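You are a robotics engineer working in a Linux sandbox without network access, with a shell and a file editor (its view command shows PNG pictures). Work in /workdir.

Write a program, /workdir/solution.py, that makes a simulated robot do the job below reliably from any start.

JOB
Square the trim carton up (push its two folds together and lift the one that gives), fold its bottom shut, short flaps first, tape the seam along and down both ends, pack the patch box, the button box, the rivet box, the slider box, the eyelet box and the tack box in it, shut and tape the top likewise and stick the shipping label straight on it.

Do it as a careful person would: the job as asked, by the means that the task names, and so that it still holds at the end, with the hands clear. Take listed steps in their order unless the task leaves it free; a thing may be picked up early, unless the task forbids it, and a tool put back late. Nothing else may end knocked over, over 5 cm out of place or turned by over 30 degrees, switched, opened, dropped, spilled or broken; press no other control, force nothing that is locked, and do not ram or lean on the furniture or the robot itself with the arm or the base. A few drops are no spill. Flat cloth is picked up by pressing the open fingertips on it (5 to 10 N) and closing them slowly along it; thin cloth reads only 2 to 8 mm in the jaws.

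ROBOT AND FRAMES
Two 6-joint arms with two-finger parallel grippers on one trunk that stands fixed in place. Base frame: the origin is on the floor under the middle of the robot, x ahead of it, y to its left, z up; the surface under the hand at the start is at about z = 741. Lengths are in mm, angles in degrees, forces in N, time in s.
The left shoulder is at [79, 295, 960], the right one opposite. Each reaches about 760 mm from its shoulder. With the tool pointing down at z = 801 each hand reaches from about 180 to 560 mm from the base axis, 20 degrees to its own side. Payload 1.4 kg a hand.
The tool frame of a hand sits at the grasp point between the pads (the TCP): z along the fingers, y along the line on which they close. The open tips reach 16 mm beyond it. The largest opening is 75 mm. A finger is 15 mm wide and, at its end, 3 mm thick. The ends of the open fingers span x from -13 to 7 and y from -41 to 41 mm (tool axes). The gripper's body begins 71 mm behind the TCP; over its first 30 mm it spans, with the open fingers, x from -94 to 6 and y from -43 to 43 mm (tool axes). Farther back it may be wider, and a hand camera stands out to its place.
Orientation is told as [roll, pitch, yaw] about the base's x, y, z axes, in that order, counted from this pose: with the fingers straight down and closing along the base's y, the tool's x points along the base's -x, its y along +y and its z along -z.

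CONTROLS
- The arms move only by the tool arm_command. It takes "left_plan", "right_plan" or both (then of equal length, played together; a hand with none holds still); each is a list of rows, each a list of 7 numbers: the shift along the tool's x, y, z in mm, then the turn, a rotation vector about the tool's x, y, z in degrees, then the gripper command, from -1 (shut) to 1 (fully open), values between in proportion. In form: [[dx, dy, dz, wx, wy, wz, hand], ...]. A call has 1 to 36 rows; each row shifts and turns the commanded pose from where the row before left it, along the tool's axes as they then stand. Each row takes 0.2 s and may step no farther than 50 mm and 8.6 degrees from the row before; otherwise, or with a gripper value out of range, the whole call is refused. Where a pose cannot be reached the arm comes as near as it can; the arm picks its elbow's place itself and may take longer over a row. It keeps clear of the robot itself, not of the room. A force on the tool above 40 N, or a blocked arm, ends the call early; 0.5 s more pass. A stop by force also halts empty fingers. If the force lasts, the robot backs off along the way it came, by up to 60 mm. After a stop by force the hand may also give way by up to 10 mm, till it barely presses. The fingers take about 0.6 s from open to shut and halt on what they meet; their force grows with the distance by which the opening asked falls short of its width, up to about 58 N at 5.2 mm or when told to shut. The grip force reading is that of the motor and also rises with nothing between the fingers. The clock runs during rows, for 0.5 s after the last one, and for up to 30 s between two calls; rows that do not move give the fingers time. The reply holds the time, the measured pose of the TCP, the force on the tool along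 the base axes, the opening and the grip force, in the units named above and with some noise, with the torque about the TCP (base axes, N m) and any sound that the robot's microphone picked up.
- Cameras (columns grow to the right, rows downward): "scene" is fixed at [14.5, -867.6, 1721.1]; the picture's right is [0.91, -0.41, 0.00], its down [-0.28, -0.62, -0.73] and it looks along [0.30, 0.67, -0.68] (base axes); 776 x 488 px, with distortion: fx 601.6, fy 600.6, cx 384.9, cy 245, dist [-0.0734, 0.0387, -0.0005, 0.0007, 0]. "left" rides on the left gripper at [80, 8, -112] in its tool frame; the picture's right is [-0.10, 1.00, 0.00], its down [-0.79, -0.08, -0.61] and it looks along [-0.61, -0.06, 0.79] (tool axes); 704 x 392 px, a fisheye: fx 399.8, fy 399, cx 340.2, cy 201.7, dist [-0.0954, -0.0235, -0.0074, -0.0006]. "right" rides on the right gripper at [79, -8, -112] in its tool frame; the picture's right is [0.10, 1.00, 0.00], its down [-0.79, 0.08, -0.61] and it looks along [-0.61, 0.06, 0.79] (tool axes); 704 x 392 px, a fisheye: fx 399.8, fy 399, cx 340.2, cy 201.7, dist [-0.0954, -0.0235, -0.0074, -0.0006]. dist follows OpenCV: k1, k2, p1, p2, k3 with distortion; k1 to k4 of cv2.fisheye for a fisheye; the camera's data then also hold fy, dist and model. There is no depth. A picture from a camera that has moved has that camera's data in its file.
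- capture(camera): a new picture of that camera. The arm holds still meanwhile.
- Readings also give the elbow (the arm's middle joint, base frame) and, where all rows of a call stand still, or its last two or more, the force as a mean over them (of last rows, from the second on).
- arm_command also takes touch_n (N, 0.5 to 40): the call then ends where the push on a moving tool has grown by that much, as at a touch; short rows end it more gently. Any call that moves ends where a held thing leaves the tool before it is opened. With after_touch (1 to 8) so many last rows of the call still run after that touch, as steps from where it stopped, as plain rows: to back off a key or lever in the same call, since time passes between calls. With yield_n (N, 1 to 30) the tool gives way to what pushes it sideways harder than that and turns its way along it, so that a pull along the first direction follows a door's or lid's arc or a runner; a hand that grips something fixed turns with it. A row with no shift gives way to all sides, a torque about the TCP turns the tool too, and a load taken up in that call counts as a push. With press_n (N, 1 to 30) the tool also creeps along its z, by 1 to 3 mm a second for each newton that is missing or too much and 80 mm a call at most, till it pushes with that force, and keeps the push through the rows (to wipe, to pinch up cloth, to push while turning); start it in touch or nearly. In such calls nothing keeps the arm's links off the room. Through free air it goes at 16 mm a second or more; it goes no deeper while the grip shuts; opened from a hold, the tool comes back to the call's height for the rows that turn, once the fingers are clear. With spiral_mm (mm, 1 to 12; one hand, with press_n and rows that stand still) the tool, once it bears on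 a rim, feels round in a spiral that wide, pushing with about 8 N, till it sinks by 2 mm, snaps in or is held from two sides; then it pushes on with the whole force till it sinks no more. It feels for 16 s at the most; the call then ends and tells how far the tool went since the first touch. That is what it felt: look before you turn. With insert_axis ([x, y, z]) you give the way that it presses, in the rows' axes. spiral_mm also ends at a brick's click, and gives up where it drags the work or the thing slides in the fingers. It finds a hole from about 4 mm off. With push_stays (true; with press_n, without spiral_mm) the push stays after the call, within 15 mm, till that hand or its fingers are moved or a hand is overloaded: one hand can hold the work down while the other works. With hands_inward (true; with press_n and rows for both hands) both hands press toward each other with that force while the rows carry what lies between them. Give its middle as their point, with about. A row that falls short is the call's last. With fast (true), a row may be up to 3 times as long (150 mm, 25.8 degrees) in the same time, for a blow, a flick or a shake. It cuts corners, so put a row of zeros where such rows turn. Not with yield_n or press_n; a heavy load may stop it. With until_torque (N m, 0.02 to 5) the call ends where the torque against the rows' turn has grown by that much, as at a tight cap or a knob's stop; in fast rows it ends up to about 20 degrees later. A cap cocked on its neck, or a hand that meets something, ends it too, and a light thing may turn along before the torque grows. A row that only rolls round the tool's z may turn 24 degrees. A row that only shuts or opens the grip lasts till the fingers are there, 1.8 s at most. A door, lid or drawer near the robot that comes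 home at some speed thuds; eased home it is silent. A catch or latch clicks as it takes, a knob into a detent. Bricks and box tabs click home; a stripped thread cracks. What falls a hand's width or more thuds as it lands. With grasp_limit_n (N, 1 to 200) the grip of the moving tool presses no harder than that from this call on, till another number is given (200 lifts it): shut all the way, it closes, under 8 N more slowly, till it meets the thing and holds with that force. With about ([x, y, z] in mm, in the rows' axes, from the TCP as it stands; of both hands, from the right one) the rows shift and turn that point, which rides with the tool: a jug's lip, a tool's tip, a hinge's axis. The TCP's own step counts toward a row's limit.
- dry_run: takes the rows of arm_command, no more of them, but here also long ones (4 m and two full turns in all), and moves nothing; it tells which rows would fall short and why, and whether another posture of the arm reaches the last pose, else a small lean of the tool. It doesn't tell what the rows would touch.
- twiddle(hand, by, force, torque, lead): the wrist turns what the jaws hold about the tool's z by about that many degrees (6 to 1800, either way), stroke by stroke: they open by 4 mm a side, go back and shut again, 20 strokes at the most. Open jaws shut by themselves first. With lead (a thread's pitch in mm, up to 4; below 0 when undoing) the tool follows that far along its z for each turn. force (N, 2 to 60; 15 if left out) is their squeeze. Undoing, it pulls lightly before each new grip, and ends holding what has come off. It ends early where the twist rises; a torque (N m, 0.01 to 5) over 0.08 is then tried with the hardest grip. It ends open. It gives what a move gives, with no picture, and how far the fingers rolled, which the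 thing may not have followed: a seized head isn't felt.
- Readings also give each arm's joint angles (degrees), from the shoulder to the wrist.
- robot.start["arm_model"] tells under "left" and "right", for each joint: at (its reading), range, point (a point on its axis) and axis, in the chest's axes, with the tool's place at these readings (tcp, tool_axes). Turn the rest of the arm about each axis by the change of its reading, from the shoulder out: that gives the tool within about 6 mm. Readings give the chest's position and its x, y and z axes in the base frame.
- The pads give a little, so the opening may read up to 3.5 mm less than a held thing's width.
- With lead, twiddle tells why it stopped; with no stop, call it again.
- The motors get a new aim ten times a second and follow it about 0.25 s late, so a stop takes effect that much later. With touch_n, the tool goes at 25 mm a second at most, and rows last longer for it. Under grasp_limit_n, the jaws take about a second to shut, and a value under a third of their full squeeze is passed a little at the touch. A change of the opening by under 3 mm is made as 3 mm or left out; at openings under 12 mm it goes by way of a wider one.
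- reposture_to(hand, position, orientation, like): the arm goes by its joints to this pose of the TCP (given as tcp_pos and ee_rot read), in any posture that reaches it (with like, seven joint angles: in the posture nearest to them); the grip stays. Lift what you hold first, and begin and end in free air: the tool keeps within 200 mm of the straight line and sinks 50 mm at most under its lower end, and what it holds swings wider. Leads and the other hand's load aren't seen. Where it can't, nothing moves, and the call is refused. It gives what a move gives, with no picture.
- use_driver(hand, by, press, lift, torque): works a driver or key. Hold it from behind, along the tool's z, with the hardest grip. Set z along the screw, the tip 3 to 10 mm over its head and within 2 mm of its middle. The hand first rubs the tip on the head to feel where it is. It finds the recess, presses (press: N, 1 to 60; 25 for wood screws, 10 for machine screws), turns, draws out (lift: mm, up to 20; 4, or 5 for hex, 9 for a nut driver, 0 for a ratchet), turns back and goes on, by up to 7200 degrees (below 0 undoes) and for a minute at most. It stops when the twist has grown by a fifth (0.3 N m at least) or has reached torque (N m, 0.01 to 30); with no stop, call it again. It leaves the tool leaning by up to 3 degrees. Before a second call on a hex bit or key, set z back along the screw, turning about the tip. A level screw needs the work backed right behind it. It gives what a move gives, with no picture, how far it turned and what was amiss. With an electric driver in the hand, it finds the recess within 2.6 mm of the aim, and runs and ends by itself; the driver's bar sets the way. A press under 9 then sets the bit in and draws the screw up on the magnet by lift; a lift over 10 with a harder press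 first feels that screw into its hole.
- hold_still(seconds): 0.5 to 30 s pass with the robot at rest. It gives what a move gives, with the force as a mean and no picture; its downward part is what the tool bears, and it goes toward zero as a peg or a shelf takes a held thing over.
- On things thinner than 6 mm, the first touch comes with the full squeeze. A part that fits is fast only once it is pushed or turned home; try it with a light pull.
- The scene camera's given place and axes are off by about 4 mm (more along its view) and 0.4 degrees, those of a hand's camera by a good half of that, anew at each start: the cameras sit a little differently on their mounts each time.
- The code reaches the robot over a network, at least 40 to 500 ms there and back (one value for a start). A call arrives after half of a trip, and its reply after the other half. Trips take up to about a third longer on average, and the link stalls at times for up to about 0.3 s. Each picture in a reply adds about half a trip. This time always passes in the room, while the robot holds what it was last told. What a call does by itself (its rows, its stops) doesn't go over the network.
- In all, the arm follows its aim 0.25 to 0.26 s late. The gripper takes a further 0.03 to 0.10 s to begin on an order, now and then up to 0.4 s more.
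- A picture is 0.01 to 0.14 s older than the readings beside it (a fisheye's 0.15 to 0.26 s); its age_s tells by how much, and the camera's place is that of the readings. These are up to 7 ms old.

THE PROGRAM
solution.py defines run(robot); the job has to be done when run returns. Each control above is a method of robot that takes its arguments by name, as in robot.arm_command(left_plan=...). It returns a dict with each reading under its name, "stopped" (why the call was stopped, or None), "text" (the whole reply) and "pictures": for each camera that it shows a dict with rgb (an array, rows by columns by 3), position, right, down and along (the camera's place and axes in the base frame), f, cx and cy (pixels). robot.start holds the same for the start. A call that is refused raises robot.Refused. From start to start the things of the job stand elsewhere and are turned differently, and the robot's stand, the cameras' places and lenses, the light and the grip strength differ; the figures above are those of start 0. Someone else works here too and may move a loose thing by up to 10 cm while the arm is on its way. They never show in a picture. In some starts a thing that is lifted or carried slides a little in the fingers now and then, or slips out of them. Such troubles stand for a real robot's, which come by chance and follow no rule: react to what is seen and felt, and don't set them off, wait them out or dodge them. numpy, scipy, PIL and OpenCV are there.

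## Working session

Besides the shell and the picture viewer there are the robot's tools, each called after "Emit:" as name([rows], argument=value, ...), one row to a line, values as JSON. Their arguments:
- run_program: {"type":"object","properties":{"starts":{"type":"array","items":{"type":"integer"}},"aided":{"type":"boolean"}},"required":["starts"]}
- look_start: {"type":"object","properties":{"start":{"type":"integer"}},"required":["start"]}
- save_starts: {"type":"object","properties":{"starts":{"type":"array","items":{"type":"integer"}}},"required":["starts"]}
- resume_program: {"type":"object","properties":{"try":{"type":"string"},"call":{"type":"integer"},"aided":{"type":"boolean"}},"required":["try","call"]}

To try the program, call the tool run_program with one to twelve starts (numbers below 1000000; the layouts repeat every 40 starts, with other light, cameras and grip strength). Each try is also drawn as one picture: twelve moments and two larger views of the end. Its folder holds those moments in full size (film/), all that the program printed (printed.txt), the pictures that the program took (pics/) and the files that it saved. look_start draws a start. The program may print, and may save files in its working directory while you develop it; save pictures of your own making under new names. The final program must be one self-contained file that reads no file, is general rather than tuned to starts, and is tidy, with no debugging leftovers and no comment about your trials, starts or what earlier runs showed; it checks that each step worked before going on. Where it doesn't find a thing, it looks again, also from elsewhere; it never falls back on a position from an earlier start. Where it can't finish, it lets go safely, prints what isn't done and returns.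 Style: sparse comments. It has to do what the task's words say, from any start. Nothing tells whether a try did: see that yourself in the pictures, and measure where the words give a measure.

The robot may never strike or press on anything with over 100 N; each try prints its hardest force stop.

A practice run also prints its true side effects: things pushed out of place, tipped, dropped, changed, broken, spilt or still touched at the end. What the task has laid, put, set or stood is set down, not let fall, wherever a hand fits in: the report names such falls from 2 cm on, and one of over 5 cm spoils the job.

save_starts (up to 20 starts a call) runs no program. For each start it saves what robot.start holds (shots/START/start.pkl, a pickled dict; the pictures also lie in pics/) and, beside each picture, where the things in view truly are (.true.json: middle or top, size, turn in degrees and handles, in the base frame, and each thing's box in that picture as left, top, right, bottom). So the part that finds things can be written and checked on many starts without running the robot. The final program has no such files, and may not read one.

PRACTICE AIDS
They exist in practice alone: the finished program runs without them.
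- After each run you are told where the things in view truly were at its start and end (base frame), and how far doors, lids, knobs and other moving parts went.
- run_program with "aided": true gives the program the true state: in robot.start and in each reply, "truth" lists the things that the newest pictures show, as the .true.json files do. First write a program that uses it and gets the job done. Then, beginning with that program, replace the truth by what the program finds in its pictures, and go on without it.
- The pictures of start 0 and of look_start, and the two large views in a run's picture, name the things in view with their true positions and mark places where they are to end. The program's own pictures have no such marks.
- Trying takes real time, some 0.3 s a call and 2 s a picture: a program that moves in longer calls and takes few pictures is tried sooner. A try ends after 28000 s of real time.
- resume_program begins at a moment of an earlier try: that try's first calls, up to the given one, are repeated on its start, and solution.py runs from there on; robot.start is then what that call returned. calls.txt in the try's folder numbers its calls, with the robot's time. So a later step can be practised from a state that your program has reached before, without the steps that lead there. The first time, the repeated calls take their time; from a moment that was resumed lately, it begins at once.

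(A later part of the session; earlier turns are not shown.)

```bash
cd /workdir && cat src/d_see.py
```

```text
# ---------------------------------------------------------------- seeing

WOOD = V(150, 113, 72)
BINS = 12
# Hue, saturation and value ranges, in pictures that are balanced on the table's wood.
PAINTS = {"card": ((23, 39), (0.38, 2), (0, 2)), "wood": ((23, 39), (0.36, 0.68), (0.22, 2)), "tape": ((28, 38), (0.76, 2), (0.2, 2)),
          "white": ((-99, 399), (-1, 0.3), (0.5, 2)), "grey": ((-99, 399), (-1, 0.3), (0, 0.42)), "black": ((-99, 399), (-1, 0.7), (-1, 0.21)),
          "red": ((-15, 16), (0.5, 2), (0.1, 2)), "orange": ((18, 29), (0.74, 2), (0.15, 2)), "yellow": ((37, 54), (0.7, 2), (0.15, 2)),
          "green": ((62, 142), (0.33, 2), (0.08, 0.7)), "blue": ((192, 240), (0.42, 2), (0.08, 2)), "any": ((-99, 399), (-1, 2), (-1, 9))}
LAYER = {name: BINS + i for i, name in enumerate(PAINTS)}
BOX_PAINT = dict(zip(BOXES, ("black", "blue", "orange", "red", "green", "yellow")))


def hsv(rgb):
    h, s, v = np.moveaxis(cv2.cvtColor(np.float32(rgb / 255), cv2.COLOR_RGB2HSV), -1, 0)
    return (h + 40) % 360 - 40, s, v


def white_balance(views):
    pixels = np.vstack([view.rgb[::4, ::4][finger_mask(view)[::4, ::4] > 0] for view in views])
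    h, s, v = hsv(pixels[None])
    return WOOD / np.median(pixels[((h > 18) & (h < 48) & (s > 0.28) & (s < 0.72) & (v > 0.2))[0]], 0)


def blur(image, sigma):
    return cv2.GaussianBlur(image, (0, 0), sigma)


def edge_maps(rgb):
    """For each direction, how much a step or a dark line stands out from the texture around it."""
    light = blur(np.log(np.float32(rgb) + 14), 0.9)
    gy, gx = np.gradient(light, axis=(0, 1))
    (yy, _), (xy, xx) = map(np.gradient, np.gradient(blur(light.mean(2), 1.3)))
    y, x = np.mgrid[-5:6, -5:6]
    for angle in np.arange(BINS) * 180 / BINS:
        c, s = cos(angle), sin(angle)
        line = np.maximum(1 - np.abs(y * c - x * s), 0) * (np.hypot(x, y) < 5.7)
        line = np.float32(line / line.sum())
        step = cv2.filter2D(gy * c - gx * s, -1, line)
        ridge = cv2.filter2D(xx * s * s - 2 * xy * s * c + yy * c * c, -1, line)
        response = np.maximum(np.sqrt((step * step) @ np.full(3, 1 / 3, np.float32)), 3 * ridge)
        yield response / (response + 0.006 + 1.5 * cv2.blur(np.minimum(response, 0.03), (21, 21)))


def atlases(view):
    """A picture's edge and colour maps, one below the other, coarse and fine; 128 stands for no evidence."""
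    rgb = view.rgb * np.float32(view.gain)
    clear = cv2.erode(finger_mask(view), np.ones((3, 3)), borderValue=0)
    for *centre, radius in view.robot:
        ahead = (centre - view.p) @ view.R[:, 2]
        if ahead > radius:
            cv2.circle(clear, view.project(centre).astype(int).tolist(), int(1.2 * view.f[0] * radius / norm(centre - view.p)), 0, -1)
    coarse, fine = [], []
    for edges in edge_maps(rgb):
        spread = blur(cv2.dilate(edges, np.ones((5, 5))), 2)
        coarse.append(2 * (spread - cv2.blur(spread, (31, 31))))
        fine.append(2 * (blur(cv2.dilate(edges, np.ones((3, 3))), 1) - cv2.blur(edges, (21, 21))) - 0.25)
    channels = hsv(blur(rgb, 0.7))
    for name, ranges in PAINTS.items():
        within = [np.minimum(x - low, high - x) / soft for x, (low, high), soft in zip(channels, ranges, (3, 0.07, 0.05))]
        # Card looks like the table, so its colour can only speak against it.
        fine.append(np.clip(np.min(within, 0), -1, int(name != "card")))
        coarse.append(blur(fine[-1], 2))
    return [np.uint8(128 + 127 * np.clip(np.array(maps), -1, 1) * clear).reshape(-1, view.w) for maps in (coarse, fine)]


def evidence(view, level, local, layers):
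    """What a picture's maps hold, from -1 to 1, at points given in the camera's frame."""
    if not hasattr(view, "maps"):
        view.maps = atlases(view)
    u, v = np.moveaxis(view.local(local).astype(np.float32), -1, 0)
    v = np.where((v >= 0) & (v <= view.h - 1) & (local[..., 2] > 0), v + np.float32(layers * view.h), np.float32(-9))
    return (cv2.remap(view.maps[level], u, v, cv2.INTER_LINEAR, borderValue=128) - np.float32(128)) / 127


def hidden(eye, points, sheets):
    """Which points lie behind one of some flat rectangles."""
    centre, R, half = (np.array(a) for a in zip(*sheets))
    start, ends = np.einsum("bi,bij->bj", eye - centre, R)[:, None], (points - centre[:, None]) @ R
    share = start[..., 2:] / (start[..., 2:] - ends[..., 2:] + 1e-9)
    inside = (np.abs(start + (ends - start) * share)[..., :2] < half[:, None, :2] + 1).all(2)
    return (inside & (start[..., 2] * ends[..., 2] < 0) & (np.abs(ends[..., 2]) > 1)).any(0)


def faces(box):
    centre, R, half = box
    return [block(centre + R[:, i] * half[i] * way, np.roll(half, 2 - i) * V(1, 1, 0), np.roll(R, 2 - i, 1)) for i in range(3) for way in (1, -1)]


class Shape:
    """What a thing should look like: points on its edges, points of a known paint, and the sheets that hide them."""

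    def __init__(self, centre, R, spacing, sheets=(), source=None):
        self.centre, self.R, self.spacing, self.sheets, self.source = V(*centre), R, spacing, list(sheets), source
        self.rows = np.zeros((0, 8))

    def row(self, length):
        n = max(1, round(length / self.spacing))
        return (np.arange(n) + 0.5) / n * 2 - 1

    def dots(self, points, paint, weight=1.0, along=(0, 0, 0)):
        """Points of a paint, or with none, points on an edge that runs along."""
        rows = np.column_stack([points, np.broadcast_to(along, points.shape), np.tile([LAYER.get(paint, -1), weight], (len(points), 1))])
        self.rows = np.vstack([self.rows, rows])

    def outline(self, sheet, weight=1.0, paint=None):
        centre, R, half = sheet
        for i, way in itertools.product((0, 1), (1, -1)):
            self.dots(centre + R[:, i] * half[i] * way + np.outer(self.row(2 * half[1 - i]), R[:, 1 - i] * half[1 - i]), paint, weight, R[:, 1 - i])

    def fill(self, sheet, paint, weight=1.0, wider=1.5):
        centre, R, half = sheet
        grid = np.array(list(itertools.product(*(self.row(2 * h / wider) * h for h in half[:2]))))
        self.dots(centre + grid @ R[:, :2].T, paint, weight)

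    def moved(self, shift, angle):
        T, centre = rz(angle), self.centre + shift
        out = Shape(centre, T @ self.R, self.spacing, [(centre + T @ (c - self.centre), T @ R, half) for c, R, half in self.sheets], self.source)
        out.rows = np.column_stack([centre + (self.rows[:, :3] - self.centre) @ T.T, self.rows[:, 3:6] @ T.T, self.rows[:, 6:]])
        return out

    def probes(self, view):
        """The points that a picture can show, with the map to look each up in, and its weight."""
        rows = self.rows[~hidden(view.p, self.rows[:, :3], self.sheets)] if self.sheets else self.rows
        uv = view.project(rows[:, :3])
        du, dv = (view.project(rows[:, :3] + rows[:, 3:6]) - uv).T
        edge, angle, weights = rows[:, 6] < 0, np.arctan2(dv, du), rows[:, 7].copy()
        # Points that crowd in the picture, as on edges that fall on each other, count as one.
        places = np.column_stack([uv / 10, np.cos(2 * angle) * 2 * edge, np.sin(2 * angle) * 2 * edge])
        for layer in np.unique(rows[:, 6]):
            alike = rows[:, 6] == layer
            weights[alike] /= np.maximum(1 - cdist(places[alike], places[alike]), 0).sum(1)
        return rows[:, :3], np.where(edge, np.round(angle / math.pi * BINS) % BINS, rows[:, 6]), weights

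    def scores(self, views, level=1, shifts=((0, 0, 0),), turns=(0,)):
        """The evidence for the shape, turned about the upright (rows) and shifted (columns)."""
        total = np.zeros((len(turns), len(shifts)))
        for view in views:
            points, layers, weights = self.probes(view)
            moves = np.float32(shifts @ view.R)[:, None]
            for k, angle in enumerate(turns if len(points) else ()):
                local = np.float32(((points - self.centre) @ rz(angle).T + self.centre - view.p) @ view.R)
                total[k] += evidence(view, level, local + moves, layers) @ weights
        return total

    def support(self, views):
        """The mean evidence for the edges in sight, that for the paints, and the share of all points that is in sight."""
        rows = [(evidence(view, 1, ((points - view.p) @ view.R)[None], layers)[0], layers >= BINS, weights,
                 evidence(view, 1, ((points - view.p) @ view.R)[None], LAYER["any"])[0] > 0.5)
                for view in views for points, layers, weights in [self.probes(view)]]
        found, paint, weights, seen = map(np.concatenate, zip(*rows))
        return *(found[k] @ weights[k] / (np.abs(weights[k]).sum() + 1e-9) for k in (seen & ~paint, seen & paint)), seen.sum() / len(self.rows)

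    def settled(self, views, steps):
        """The score and the shape after small level moves toward more evidence; steps of over 2 mm go by the coarse maps."""
        shape, radius = self, np.linalg.norm(self.rows[:, :2] - self.centre[:2], axis=1).mean()
        for step in steps:
            shifts, turns = square(2, 1) * step, np.arange(-2, 3) * step * 45 / radius
            scores = shape.scores(views, int(step <= 2), shifts, turns)
            i, j = np.unravel_index(scores.argmax(), scores.shape)
            shape = shape.moved(shifts[j], turns[i])
        return scores.max(), shape


def square(reach, step):
    steps = np.arange(-(reach // step), reach // step + 1) * step
    return np.array([(x, y, 0) for x in steps for y in steps], float)


def best(pairs):
    return max(pairs, key=lambda pair: pair[0])[1]


def locate(shapes, views, shifts, turns, count=6, steps=(2.5, 1.5, 0.7)):
    """Of several shapes, the one that fits best, moved to where it does."""
    peaks = []
    for shape in shapes:
        scores = shape.scores(views, 0, shifts, turns)
        top = scores.max(0)
        for _ in range(count):
            k = top.argmax()
            peaks.append((top[k], shape, shifts[k], turns[scores[:, k].argmax()]))
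            top = np.where(np.linalg.norm(shifts - shifts[k], axis=1) < shape.spacing, -np.inf, top)
    peaks.sort(key=lambda peak: -peak[0])
    return best(shape.moved(shift, angle).settled(views, steps) for _, shape, shift, angle in peaks[:count])


def close_up(shapes, view, reach, turns):
    """Like locate, in one near picture; the thing's height is left free, as the hand's own may be a little off."""
    ray = unit(shapes[0].centre - view.p)
    shape = locate([shape.moved(ray * far, 0) for shape in shapes for far in (-9, 0, 9)], [view], square(reach, 2.5), turns, 6, (2.1, 1))
    return best(shape.moved(ray * far, 0).settled([view], (1, 0.5)) for far in np.arange(-6, 7, 1.5))


def sure(shape, views, edges, paint, share=0.15):
    """Whether the pictures bear a fitted shape out."""
    found = shape.support(views)
    note("   support %s" % I(V(*found) * 100))
    return found[0] > edges and found[1] > paint and found[2] > share


def showing(views, point, screens=()):
    """The pictures that show a point, the nearest first."""
    views = [view for view in views if evidence(view, 0, ((point - view.p) @ view.R)[None, None], LAYER["any"]) > 0.3]
    return sorted((view for view in views if not screens or not hidden(view.p, point[None], screens)), key=lambda view: norm(view.p - point))


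# ---------------------------------------------------------------- seeing the carton

def tape_band(carton, way=1, length=LONG):
    return block(carton.centre + carton.end * way * (HINGE[0] + 1.2), (length, 24, 0), carton.R)


def carton_shape(carton, spacing=8):
    panels = carton.panels()
    shape = Shape(carton.centre, carton.R, spacing, panels, carton)
    for k, panel in enumerate(panels):
        outward = unit(panel[0] - carton.centre) * (k < 4 or carton.flaps[k - 4] > 80)
        shape.fill((panel[0] + outward * 2, *panel[1:]), "card", 1, 3)
        if k < 4 or carton.flaps[[0, 2] if k < 8 else [4, 6]].min() < 85:
            shape.outline(panel)
    for way, k in ((1, 0), (-1, 4)):
        if carton.flaps[[k, k + 2]].min() >= 85:
            shape.outline(tape_band(carton, way))
            shape.outline(block(carton.centre + carton.end * way * HINGE[0], (LONG, SHORT, 0), carton.R))
    return shape


def carton_of(shape, shear=None, flaps=None):
    old = shape.source
    return Carton(shape.centre, shape.R, old.shear if shear is None else shear, old.flaps if flaps is None else flaps).rested(shape.centre, shape.R)


def fit_carton(views, guess, loose=(), wide=False):
    """The carton near a guess, or with wide, far from it and tipped over too; or None. The loose flaps may stand at any angle."""
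    opening_up = abs(guess.end[2]) < 0.5 and guess.flaps.max() < 45
    guesses = [Carton(guess.centre, guess.R, shear, guess.flaps) for shear in ([2, *range(20, 101, 7)] if opening_up else [guess.shear])]
    if wide:
        tipped = [guess.rested(guess.centre, turn(guess.seam, angle) @ guess.R) for angle in (90, -90) if guess.shear > 70]
        guesses = [carton.rested(carton.centre, rz(yaw) @ carton.R) for carton in guesses[::2] + tipped for yaw in range(-80, 81, 20)]
    shapes = [carton_shape(carton.rested(carton.centre, carton.R), 24 if wide else 16) for carton in guesses]
    shape = locate(shapes, views, square(170, 8) if wide else square(50, 5), np.arange(-10, 11, 4 if wide else 2.5), 8, (4, 2.5, 1.5, 0.7)[not wide:])
    shape = carton_shape(carton_of(shape))
    for rough in (True, False):
        for i in loose:
            most = 120 if i % 2 else 90
            angles = np.arange(-9, most + 1, 3) if rough else np.minimum(shape.source.flaps[i] + np.arange(-3, 4), most)
            options = [carton_shape(carton_of(shape, flaps=np.where(np.arange(8) == i, angle, shape.source.flaps))) for angle in angles]
            shape = best((option.scores(views).max() - 0.1 * min(abs(option.source.flaps[i] - guess.flaps[i]), 25), option) for option in options)
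        shears = np.maximum(shape.source.shear + np.arange(-3, 4) * (2 if rough else 0.7), 2) if shape.source.shear > 2 else [2]
        shape = best(carton_shape(carton_of(shape, shear)).settled(views, (2, 1) if rough else (0.5,)) for shear in shears)
    return carton_of(shape) if sure(shape, views, 0.14 if wide else 0.19, -0.3) else None


def find_flat_carton(views):
    near = sorted(views, key=lambda view: -len([p for p in square(150, 75) + V(420, -50, TABLE) if showing([view], p)]))[:6]
    flat = Carton(V(0, 0, 0), lying(0), 2).rested((420, -50), lying(0))
    shapes = [carton_shape(flat, 25).moved(0, yaw) for yaw in range(-48, 49, 16)]
    shape = locate(shapes, near, square(200, 8), (-6, -2, 2, 6), 8, (3, 2))
    shape = carton_shape(carton_of(shape)).settled(views, (1.5, 0.7))[1]
    return carton_of(shape) if sure(shape, views, 0.1, -0.2) else None


# ---------------------------------------------------------------- seeing the other things

def painted(views, paint, spots, radius=0):
    """Roughly the share of the pictures that show a paint on the near side of each spot; steep views count most."""
    found, seen = 0, 0.05
    for view in views:
        away = (spots - view.p) * V(1, 1, 0)
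        local = np.float32((spots - view.p - radius * away / (np.linalg.norm(away, axis=-1, keepdims=True) + 30)) @ view.R)
        weight = (view.p[2] - spots[..., 2]) ** 2 / (local * local).sum(-1)
        found += weight * np.maximum(evidence(view, 0, local, LAYER[paint]), 0)
        seen += weight * evidence(view, 0, local, LAYER["any"])
    return np.float32(found / seen)


def level_grid(z, step=5):
    return np.stack(np.broadcast_arrays(np.arange(150, 901, step)[:, None], np.arange(-950, 801, step), z), -1)


def blobs(views, paint, z, size, table, count=4, radius=0):
    """The likeliest places of a patch of paint, about size across, at a height over the table."""
    spots = level_grid(z)
    share = painted(views, paint, spots, radius)
    heat = (blur(share, size / 18) - 0.8 * blur(share, size / 6)) * table.under(spots, 20)
    peaks = np.argwhere((heat == cv2.dilate(heat, np.ones((7, 7)))) & (heat > 0.02))
    return [spots[i, j] for i, j in sorted(peaks, key=lambda k: -heat[k[0], k[1]])[:count]]


def search(views, spots, fit, screens=()):
    """The best of the shapes that a function fits about some spots; or None."""
    fits = []
    for spot in spots:
        near = showing(views, spot, screens)[:6]
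        if near:
            shape = fit(near, spot).settled(near, (1, 0.5))[1]
            edges, paint, share = shape.support(near)
            fits.append(((edges + 0.3 * paint) * min(share + 0.3, 1), (shape, near)))
    return best(fits)[0] if fits and sure(*best(fits), 0.08, 0.04, 0.3) else None


def box_shape(name, place, R, spacing=5):
    """R's last column points out of the label."""
    half = BOXES[name] / 2
    centre = V(*place[:2], TABLE + np.abs(R[2]) @ half)
    sheets, label = faces(block(centre, half, R)), block(centre + R[:, 2] * half[2], half * V(0.88, 0.8, 0), R)
    shape = Shape(centre, R, spacing, sheets)
    for k, sheet in enumerate(sheets):
        shape.outline(sheet, 0.6)
        if k != 4:
            shape.fill(sheet, BOX_PAINT[name], 0.5)
    shape.outline(label)
    shape.fill(label, "white", 0.3)
    shape.outline(block(label[0], half * V(0.94, 0.9, 0), R), 0.3, BOX_PAINT[name])
    return shape


def box_of(name, shape):
    """The block, with its longer level side first, that a fitted box fills."""
    up = np.abs(shape.R[2]).argmax()
    order = [i for i in range(3) if i != up] + [up]
    return block(shape.centre, BOXES[name][order] / 2, rz(heading(shape.R[:, order[0]])))


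def box_about(name, tipped, views, spot):
    tilts = (np.eye(3), turn(EX, 180), turn(EX, 90), turn(EX, -90), turn(EY, 90), turn(EY, -90))[:6 if tipped else 1]
    shapes = [shape.moved(0, yaw) for shape in [box_shape(name, spot, R, 8) for R in tilts] for yaw in range(0, 180, 15)]
    shape = locate(shapes, views, square(28, 4), (0,))
    return box_shape(name, shape.centre, shape.R)


def fit_box(view, name, guess, share=0.25):
    """The box near a guess, however it lies; or None."""
    shape = close_up([box_shape(name, guess[0], rz(yaw) @ guess[1]) for yaw in (-15, 0, 15)], view, 20, (-5, 0, 5))
    if shape.support([view])[1] < 0.7:
        shape = close_up([shape, box_about(name, True, [view], guess[0])], view, 5, (-2, 0, 2))
    centre, R, half = box_of(name, shape)
    return (centre, R if R[:, 0] @ guess[1][:, 0] > 0 else R @ rz(180), half) if sure(shape, [view], 0.1, 0.3, share) else None


def find_box(views, name, table, others, tipped):
    """A box anywhere on the table but at the blocks of other things."""
    spots = [spot for spot in blobs(views, BOX_PAINT[name], TABLE + 16, 55, table, 9, 30) if distance([spot], others) > 18]
    shape = search(views, spots[:4], partial(box_about, name, tipped), others)
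    return shape and box_of(name, shape)


def in_carton(views, name, carton):
    """Whether a box's colour shows through the mouth of the open carton."""
    mouth = carton.top() + EZ * 30 + (square(100, 2) * V(1, 0.7, 0)).reshape(101, 101, 3) @ carton.R.T
    seen = [(evidence(view, 1, (mouth - view.p) @ view.R, LAYER[BOX_PAINT[name]]) > 0.3).sum() for view in views]
    note("   %s in the carton: %s" % (name, seen))
    return max(seen) > 6


def gun_shape(origin, R, spacing=6):
    handle = block(origin + R @ V(-60, 0, 1), (65, 10.3, 12), R)
    shape = Shape(origin, R, spacing, faces(handle))
    for sheet in faces(handle):
        shape.fill(sheet, "red", 0.4)
        shape.outline(sheet, 0.7)
    hub = origin + R @ HUB
    spokes = np.array([R @ V(cos(a), sin(a), 0) for a in np.arange(0, 360, 1.3 * spacing)])
    for radius, paint, weight in ((18, "red", 0.2), (31, "red", 0.4), (35.5, None, 1), (46, "tape", 0.4), (52.5, None, 0.7)):
        shape.dots(hub + spokes * radius, paint, weight, np.cross(EZ, spokes))
    return shape


def fit_gun(view, guess):
    shape = locate([gun_shape(guess[0], rz(yaw) @ guess[1]) for yaw in (-12, 0, 12)], [view], square(27, 3), (-4, 0, 4), 6, (2.1, 1, 0.5))
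    return (shape.centre, shape.R) if sure(shape, [view], 0.18, 0.55, 0.1) else None


def gun_about(views, spot):
    shapes = [gun_shape(V(*spot[:2], GUN_HEIGHT) - rz(yaw) @ HUB * V(1, 1, 0), rz(yaw), 12) for yaw in range(0, 360, 8)]
    shape = locate(shapes, views, square(45, 5), (0,), 6, (4, 2.5, 1.5))
    return gun_shape(shape.centre, shape.R)


def find_gun(views, table):
    shape = search(views, blobs(views, "tape", GUN_HEIGHT + 10, 130, table), gun_about)
    return shape and (shape.centre, shape.R)


def label_shape(centre, R, feeder, spacing=5):
    sheet = block(centre - EZ * 2.5 * feeder, (LABEL[1] / 2, LABEL[0] / 2, 0), R)
    body = faces(block(centre + R @ V(-62, 0, -40), (57, 57, 34), R)) if feeder else []
    shape = Shape(centre, R, spacing, body + [sheet])
    shape.outline(sheet)
    shape.outline(block(sheet[0], sheet[2] - 3, R), 0.5, "white")
    for face in body:
        shape.outline(face, 0.25)
        shape.fill(face, "grey", 0.4, 3)
    return shape


def fit_label(view, guess, feeder=False):
    shapes, turns = [label_shape(*guess, feeder)], np.arange(-9, 10, 3)
    shape = close_up(shapes, view, 15, turns) if feeder else locate(shapes, [view], square(20, 2.5), turns, 4, (2.1, 1, 0.5))
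    return (shape.centre, shape.R) if sure(shape, [view], 0.12, 0.55) else None


def label_about(views, spot):
    shapes = [label_shape(V(*spot[:2], FEEDER_TOP) + rz(yaw) @ EX * 58, rz(yaw), True, 10) for yaw in range(120, 241, 8)]
    shape = locate(shapes, views, square(45, 5), (0,), 4)
    return label_shape(shape.centre, shape.R, True)


def find_label(views, table):
    shape = search(views, blobs(views, "grey", FEEDER_TOP - 35, 120, table), label_about)
    return shape and (shape.centre, shape.R)


def find_leaflet(views):
    """A block that covers the leaflet, which leans back at the rear of the table."""
    foot, slope, half = V(0, 0, TABLE), turn(EY, -56.5), V(155, 211, 0)
    sheet, shape = block(foot + slope[:, 0] * half[0], half, slope), Shape(foot, np.eye(3), 30)
    shape.outline(sheet)
    shape.outline(block(sheet[0], half - 12, slope), 0.5, "white")
    shape.fill(sheet, "wood", -0.2, 2)
    shifts = np.array([(x, y, 0) for x in range(540, 830, 9) for y in range(-260, 260, 12)], float)
    shape = locate([shape], views[::2], shifts, np.arange(-20, 21, 5), 4, (5, 2.5, 1.5))
    note("leaflet %s %.0f" % (I(shape.centre), heading(shape.R[:, 0])))
    return block(shape.centre + shape.R @ slope @ V(half[0], 0, -70), half + V(10, 4, 73), shape.R @ slope) if sure(shape, views, 0.1, 0.4) else None


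class Table:
    """Where the wooden table ends; its edges run along the robot's axes."""

    def __init__(self, views):
        spots = level_grid(TABLE)
        x, y = spots[:, 0, 0], spots[0, :, 1]
        wood = painted(views, "wood", spots) - painted(views, "white", spots) - 0.15
        along, across = np.cumsum(wood[(x > 330) & (x < 760)].mean(0)), np.cumsum(wood[:, (y > -560) & (y < 420)].mean(1))
        self.near, self.left, self.right = x[across[x < 400].argmin()] + 3, y[y > 300][along[y > 300].argmax()] + 2, y[along[y < -400].argmin()] + 3

    def under(self, points, beyond=0):
        return (points[..., 0] > self.near - beyond) & (points[..., 1] < self.left + beyond) & (points[..., 1] > self.right - beyond)

    def holds(self, points, margin=8):
        return bool(self.under(points, -margin).all())
```

```bash
cd /workdir && cat src/e_grips.py src/g_tape.py
```

```text
# ---------------------------------------------------------------- how the hands meet the things

PAD = V(-3, 0, 8)


def box_grip(box, axis, flip, lean=0, twist=0, off=0):
    """The jaws close along the box's length (axis 0) or width (axis 1)."""
    centre, R, half = box
    side = np.cross(R[:, 2], turn(R[:, 2], twist) @ R[:, axis] * flip)
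    H = axes(-R[:, 2] * cos(lean) - side * sin(lean), side)
    return centre + R[:, 2] * (half[2] - 9) + side * off - H @ PAD, H


def box_roll(box, flip):
    """A grip, then its way, that rolls a tipped box over its far edge onto a broad side; and where the box ends."""
    centre, R, half = box
    (p, H), side = box_grip(box, 0, flip, 40), np.cross(EZ, R[:, 0] * flip)
    edge = centre - side * half[1] - EZ * half[2]
    way = [(edge + EZ * angle / 24 + T @ (p - edge), T @ H) for angle in (0, 24, 48, 72) for T in [turn(np.cross(side, EZ), angle)]]
    return way, block(edge - side * half[2] + EZ * half[1], half[[0, 2, 1]], R)


def approach(pose, by=85, lift=50):
    return [pose, back(pose, by), raised(pose, lift)]


def holding(held, centre, R):
    """The hand's pose that brings a thing, given in the hand's frame, to a place."""
    H = R @ held[1].T
    return centre - H @ held[0], H


def in_hand(hand, centre, R):
    return hand[1].T @ (centre - hand[0]), hand[1].T @ R


def gun_grip(gun, flip):
    """Flip 1 has the camera over the handle's end; flip -1, the grip for taping, has it over the roll."""
    origin, G = gun
    tilt = 25 if flip > 0 else 20
    fingers, closing = V(sin(tilt), 0, -cos(tilt)), EY * flip
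    return origin + G @ V(-35, 0, -6), G @ np.column_stack([np.cross(closing, fingers), closing, fingers])


def gun_spheres(held):
    S = np.array([(x, 0, 0, 15) for x in range(-125, 0, 24)] + [(169, -24, z, 12) for z in (-17, 0, 17)]
                 + [(61 + 30 * cos(t), 32 + 30 * sin(t), z, 22) for t in range(0, 360, 60) for z in (-9, 9)]
                 + [(125, -10, z, 14) for z in (-16, 16)], float)
    return np.column_stack([S[:, :3] @ held[1].T + held[0], S[:, 3]])


def label_grip(label, side, pitch, off=0, up=0):
    """One finger over the label's free edge and one under it."""
    centre, R = label
    ahead = rz(side) @ -R[:, 0]
    H = axes(ahead * cos(pitch) - EZ * sin(pitch), np.cross(EZ, ahead))
    return centre + R @ V(9 + off, 0.3 * side, up) - H @ TIP, H


def nip(carton):
    """A grip on the long flap that stands up on the robot's left."""
    return carton.hinge(2)[0] + carton.seam * 40 + EZ * 62, axes(-EZ * cos(40) - carton.seam * sin(40), carton.seam)


def fingertip_on_flap(carton, i, angle, radius, lean, gap, tilt, off=0):
    """The pose, and the point of the inner fingertip, that lie on flap i folded in by angle."""
    crease, out = carton.hinge(i)
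    near = np.cross(EZ, out) * -np.sign(np.cross(EZ, out)[0])
    fingers, inward = -out * sin(lean) - EZ * cos(lean), -out * cos(lean) + EZ * sin(lean)
    R = axes(fingers * cos(tilt) - near * sin(tilt), near * cos(tilt) + fingers * sin(tilt))
    tip = V(7, (gap / 2 + 1) * np.sign(R[:, 1] @ inward), 16)
    at = crease + (EZ * cos(angle) - out * sin(angle)) * radius + (out * cos(angle) + EZ * sin(angle)) * (BOARD + off)
    return (at - R @ tip, R, opening(abs(gap))), tip


def fingertips_astride(carton, along, gap, up=0, aside=0):
    """The pose, and the point between the fingertips, with one finger on either side of the seam."""
    R = axes(-EZ * cos(35) - carton.seam * sin(35), carton.seam)
    tip = V(7, 0, 16)
    return (carton.top() + carton.seam * along + EZ * up - carton.across * aside - R @ tip, R, opening(gap)), tip


class Squaring:
    """Fingertip poses about the lying carton, measured from the crease that stays on the table."""
    FLANK, PUSHER, PRESSER = V(-3, 6.5, -2), V(-3, -37.5, 16), V(-3, 38.5, 16)
    # Angle of the rising wall, and roll and pitch of the finger that leads it.
    ARC = ((20, 18, 0), (32, 14, 0), (45, 7, 0), (60, 0, -5), (75, -8, -10), (90, -16, -17), (102, -24, -23), (112, -28, -28))

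    def __init__(self, carton):
        self.right, self.far = -carton.seam, -carton.end
        self.pivot = V(*carton.centre[:2], TABLE + 1) + self.right * (LONG - SHORT * cos(carton.shear))

    def butt(self, tip):
        """Takes the carton to lie against the left fingertip."""
        self.pivot = self.pivot + self.right * ((tip - self.pivot) @ self.right + 2 * LONG + 4)

    def finger(self, u, h, roll, pitch=0, point=TIP, grip=SHUT):
        R = turn(self.far, roll) @ axes(-EZ, -self.far) @ turn(EY, pitch)
        return (self.pivot + self.right * u + EZ * h - R @ point, R, grip), point

    def left_fold(self, off=0, h=1):
        return self.finger(-2 * LONG - 4 - off, h, -52)

    def right_fold(self, off, h=1):
        return self.finger(2 * SHORT + off, h, np.interp(h, (5, 30), (36, 22)))

    def arc(self, angle, roll, pitch, off=0):
        return self.finger((2 * SHORT + 2) * cos(angle) + off, (2 * SHORT + 2) * sin(angle) + 2, roll, pitch, self.FLANK)

    def astride(self, angle, point=PUSHER, off=0, up=0):
        """The open right hand over the risen fold: one finger behind its wall, the other on top."""
        u = 171 * cos(angle) + 3 * sin(angle) - 26 * min(0.4, cos(angle) / sin(angle))
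        return self.finger(u + off, 170 * sin(angle) - 18 + up, 22, 0, self.PUSHER, OPEN)[0], point

    def on_top(self, s, near, pitch, h=8):
        (p, *rest), point = self.finger(-190 if s == "left" else 90, h, -20 * SIGN[s], pitch)
        return (p - self.far * near, *rest), point

    def key_poses(self, s):
        if s == "left":
            return [pose for pose, _ in (self.left_fold(14), self.left_fold(14, 45), self.left_fold(120, 70))]
        return [pose for pose, _ in (self.right_fold(20), self.right_fold(20, 45), *(self.arc(*row) for row in self.ARC[1::2]),
                                     *map(self.astride, (60, 90, 135)))]


class Clamp:
    """The carton held between the shut fingertips of both hands, by its end walls (axis 0) or long walls (axis 1)."""
    LEAN = 38

    def __init__(self, carton, axis, place, R):
        self.start, self.axis = carton, axis
        spin = rotvec(R @ carton.R.T)
        self.way = [carton.rested(carton.centre[:2] * (1 - f) + V(*place) * f, from_rotvec(spin * f) @ carton.R, 17)
                    for f in np.linspace(0, 1, 10)] + [carton.rested(place, R, -8)]
        centres, _, halves = zip(*carton.panels())
        self.hub = carton.R.T @ (np.average(centres, 0, [h[0] * h[1] for h in halves]) - carton.centre) + 12 * R[2]

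    def hand(self, s, carton, camera, pitch, off=0):
        """The pose, the way out of the wall and the touching point."""
        out = self.start.R[:, self.axis] * np.sign(self.start.R[1, self.axis]) * SIGN[s]
        along = unit(np.cross(out * SIGN[s], EZ)) * sin(pitch) - EZ * cos(pitch)
        out, along = (carton.R @ self.start.R.T @ v for v in (out, along))
        H = axes(along * cos(self.LEAN) - out * sin(self.LEAN), np.cross(along, out) * SIGN[s] * camera)
        tip = TIP + EY * 3 * np.sign(-H[:, 1] @ out)
        at = carton.centre + carton.R @ self.hub + out * ((LONG, SHORT)[self.axis] + BOARD + off)
        return (at - H @ tip, H, SHUT), out, tip

    def options(self, s):
        stages = [(self.start, 35), (self.start, 0), *((c, 0) for c in self.way[1::2] + self.way[-1:]), (self.way[-1], 35)]
        for how in ((camera, pitch) for camera in (-1, 1) for pitch in range(80, -51, -5)):
            yield how, [self.hand(s, carton, *how, off)[0] for carton, off in stages]


class Taping:
    """Commands for the gun's roller and the left fingertips, measured from the middle of the carton's top."""

    def __init__(self, arms, carton, held):
        self.arms, self.carton, self.held = arms, carton, held
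        self.roller, self.trim, self.cut = held[0] + held[1] @ ROLLER, np.zeros(3), False

    def astride(self, along, gap, up=0, aside=0, force=0):
        pose, tip = fingertips_astride(self.carton, along, gap, up, aside)
        return self.arms.bend("left", pose, -EZ * force, tip)

    def beside(self, force, off=0):
        pose, tip = fingertip_on_flap(self.carton, 0, 90, 34, 35, 0, 30, off)
        return self.arms.bend("left", pose, -EZ * force, tip)

    def gun(self, along, up, lean, push=0, lift=0):
        seam = self.carton.seam
        ahead, roll_side = -EZ * cos(lean) - seam * sin(lean), EZ * sin(lean) - seam * cos(lean)
        G = np.column_stack([ahead, roll_side, np.cross(ahead, roll_side)])
        at = self.carton.top() + seam * along + EZ * up + self.trim
        return self.arms.bend("right", holding(self.held, at - G @ ROLLER, G), seam * push + EZ * lift, self.roller)

    def roll(self, *rows, level=False):
        """Leads the roller on, making up for its sideways drift, and with level also for its height."""
        carton = self.carton
        for row in rows:
            self.arms.go(right=self.gun(*row), step=8)
            self.cut |= "snap" in str(self.arms.last.get("heard"))
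            miss = carton.top() + carton.seam * row[0] + EZ * row[1] - self.arms.point("right", self.roller)
            self.trim += 0.6 * (carton.across * (miss @ carton.across) + EZ * miss[2] * level)
            note("roll %s" % (row,), REC.job, roller=self.roller)

    # ------------------------------------------------------------ the tape gun

    def look_for_gun(self, views=()):
        self.gun = self.look_for(GUN, partial(find_gun, table=self.table), "right", views)
        self.arms.room["gun"] = gun_blocks(*self.gun)

    def see_gun(self, guess):
        view = self.arms.picture("right")
        gun = fit_gun(view, guess)
        note("gun", keep=("gun", [view], guess), found=gun)
        if gun is None:
            raise Failed("the tape gun is not where it was")
        self.gun, self.arms.room["gun"] = gun, gun_blocks(*gun)

    def gun_room(self, flip, *guns):
        with self.arms.supposing(opening(60), "gun", "table"):
            return min(self.arms.ease("right", approach(gun_grip(gun, flip), 90, 40)) for gun in guns)

    def take_gun(self, flip):
        arms, self.handled = self.arms, GUN
        arms.travel(right=back(gun_grip(self.gun, flip), 90), grip=opening(60), still=2)
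        self.see_gun(self.gun)
        gun, pose = self.gun, gun_grip(self.gun, flip)
        arms.reach("right", back(pose, 35), 2, 20)
        self.see_gun(gun)
        if abs((self.gun[0] - gun[0]) @ gun[1][:, 1]) > 8 or norm(self.gun[0] - gun[0]) > 20:
            raise Failed("the tape gun has been moved")
        arms.room["gun"] = []
        arms.reach("right", pose, 2)
        if not 18 < arms.jaws("right", SHUT, grasp_limit_n=200) < 25:
            raise Failed("the tape gun is not in the fingers")
        self.gun, self.gun_home, self.gun_held, self.taken_at["right"] = gun, self.gun_home or gun, in_hand(pose, *gun), pose
        arms.holds["right"], arms.load["right"] = arms.width("right"), gun_spheres(self.gun_held)
        arms.weight["right"] = 4.4, self.gun_held[0] + self.gun_held[1] @ V(45, 15, 0)
        arms.go(right=raised(pose, 40), step=15)

    def put_gun(self, gun):
        arms = self.arms
        pose = holding(self.gun_held, *gun)
        arms.travel(right=raised(pose, 40), speed=0.7)
        arms.go(right=raised(pose, 3), step=12)
        arms.release("right")
        arms.go(right=pose, rows=4)
        arms.jaws("right", opening(60))
        arms.go(right=[back(pose, 90)] * 3)
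        self.see_gun(gun)
        self.handled = None

    def regrip_spot(self):
        feeder, aside = self.arms.room["feeder"], self.taping_place()[0][1]
        spots = itertools.product(range(270, 411, 20), range(-680, -419, 20), range(15, 76, 10))
        for x, y, yaw in sorted(spots, key=lambda spot: abs(spot[0] - 330) + abs(spot[1] + 470 - aside) / 2 + abs(spot[2] - 45)):
            gun = V(x, y, GUN_HEIGHT) + rz(yaw) @ EX * 35, rz(yaw)
            blocks = gun_blocks(*gun)
            if (self.table.holds(footprint(blocks[1:]), -8) and footprint(blocks)[:, 1].max() < aside - 225
                    and min(distance(footprint(blocks), feeder), distance(footprint(feeder), blocks)) > 22
                    and min(self.gun_room(flip, gun) for flip in (1, -1)) > 8):
                return gun
        raise Failed("there is no room to regrip the tape gun")

    def move_gun(self, goal, within):
        for _ in range(3):
            if self.gun_home and norm(self.gun[0] - goal[0]) < within and self.gun[1][:, 0] @ goal[1][:, 0] > cos(10):
                return
            self.take_gun(max((1, -1), key=lambda flip: min(self.gun_room(flip, self.gun, goal), 8)))
            self.put_gun(goal)
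        raise Failed("the tape gun does not stay where it is put")

    def ready_gun(self):
        """Lays the gun down turned, so that it can be taken in the grip for taping."""
        self.move_gun(self.regrip_spot(), 20)

    def return_gun(self):
        self.move_gun(self.gun_home, 24)

    def hold_flaps(self, plan):
        arms = self.arms
        arms.travel(left=plan.astride(50, 72, 85), grip=opening(72))
        self.carton.flaps[[0, 2]] = 90
        arms.room["carton"] = []
        arms.go(left=[plan.astride(50, gap, up, 0, force) for up, gap, force in ((50, 72, 2), (35, 62, 12), (18, 52, 15), (0, 48, 17))], step=10)
        self.expect(self.carton)

    def run_tape(self, plan):
        """Up the far end, along the seam and down the near end, where tilting the gun back cuts the tape."""
        arms = self.arms
        arms.travel(right=plan.gun(-140, 35, -3), speed=0.7, still=2)
        note("over the seam", self, roller=plan.roller, cams=SIDES)
        arms.go(right=[plan.gun(-175, 25, -3), plan.gun(-175, -50, -3)], step=15)
        plan.roll((-155, -56, -3), (-138, -56, -3, 2), (-136, -56, -3, 5), level=True)
        plan.roll((-136, -42, -3, 5, 1), (-136, -27, -3, 5, 1), (-136, -12, -2, 5, 1), (-136, -6, -1, 1.5, 1), (-135, 10, 1, 1, 0), (-122, 13, 3, 1, -2),
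                  (-110, 12, 4, 1, -7), (-80, 12, 6, 1, -8), (-48, 12, 7, 1, -10))
        arms.go(left=[plan.astride(60, 48, 12), plan.astride(50, 0, 20, 52), plan.beside(0, 12), plan.beside(16)], step=12)
        plan.roll((-10, 12, 9, 1, -8), (30, 12, 15, 1, -7), (65, 12, 24, 1, -7), (92, 12, 33, 1, -6), (108, 12, 40, 0, -5), (124, 10, 47, 0, -2))
        plan.roll((136, -4, 51), (136, -22, 52), (134, -22, 52, -2), (134, -24, 52, -5, -1), level=True)
        plan.roll((134, -36, 51, -6, -2), (134, -49, 50, -6, -2), (134, -62, 47, -6, -2))
        for lean in range(42, 17, -4):
            if plan.cut:
                break
            plan.roll((134, -62, lean, -4, -1))
        plan.roll((134, -62, lean), (155, -62, lean), (170, -40, lean))
        arms.go(left=plan.beside(0, 60))
        arms.travel(left=ASIDE)
        arms.go(right=[plan.gun(*row) for row in ((170, 0, 25), (160, 70, 25), (160, 120, 15))], step=15)

    def tape(self):
        if not self.taped or self.carton.flaps[[0, 2]].min() < 80:
            if self.gun_room(-1, self.gun) < 4:
                self.ready_gun()
            if self.carton.flaps[[0, 2]].min() < 40:
                self.fold_long_flaps()
            self.settle(*self.taping_place(), 22, 6)
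            rest = self.gun
            self.take_gun(-1)
            plan = Taping(self.arms, self.carton, self.gun_held)
            self.hold_flaps(plan)
            self.run_tape(plan)
            self.taped = plan.cut
            self.put_gun(rest)
        if self.watch().flaps[[0, 2]].min() < 80 or not self.taped:
            raise Failed("the tape does not hold the flaps")
        self.carton.flaps[[0, 2]], self.loose = 90, ()
```

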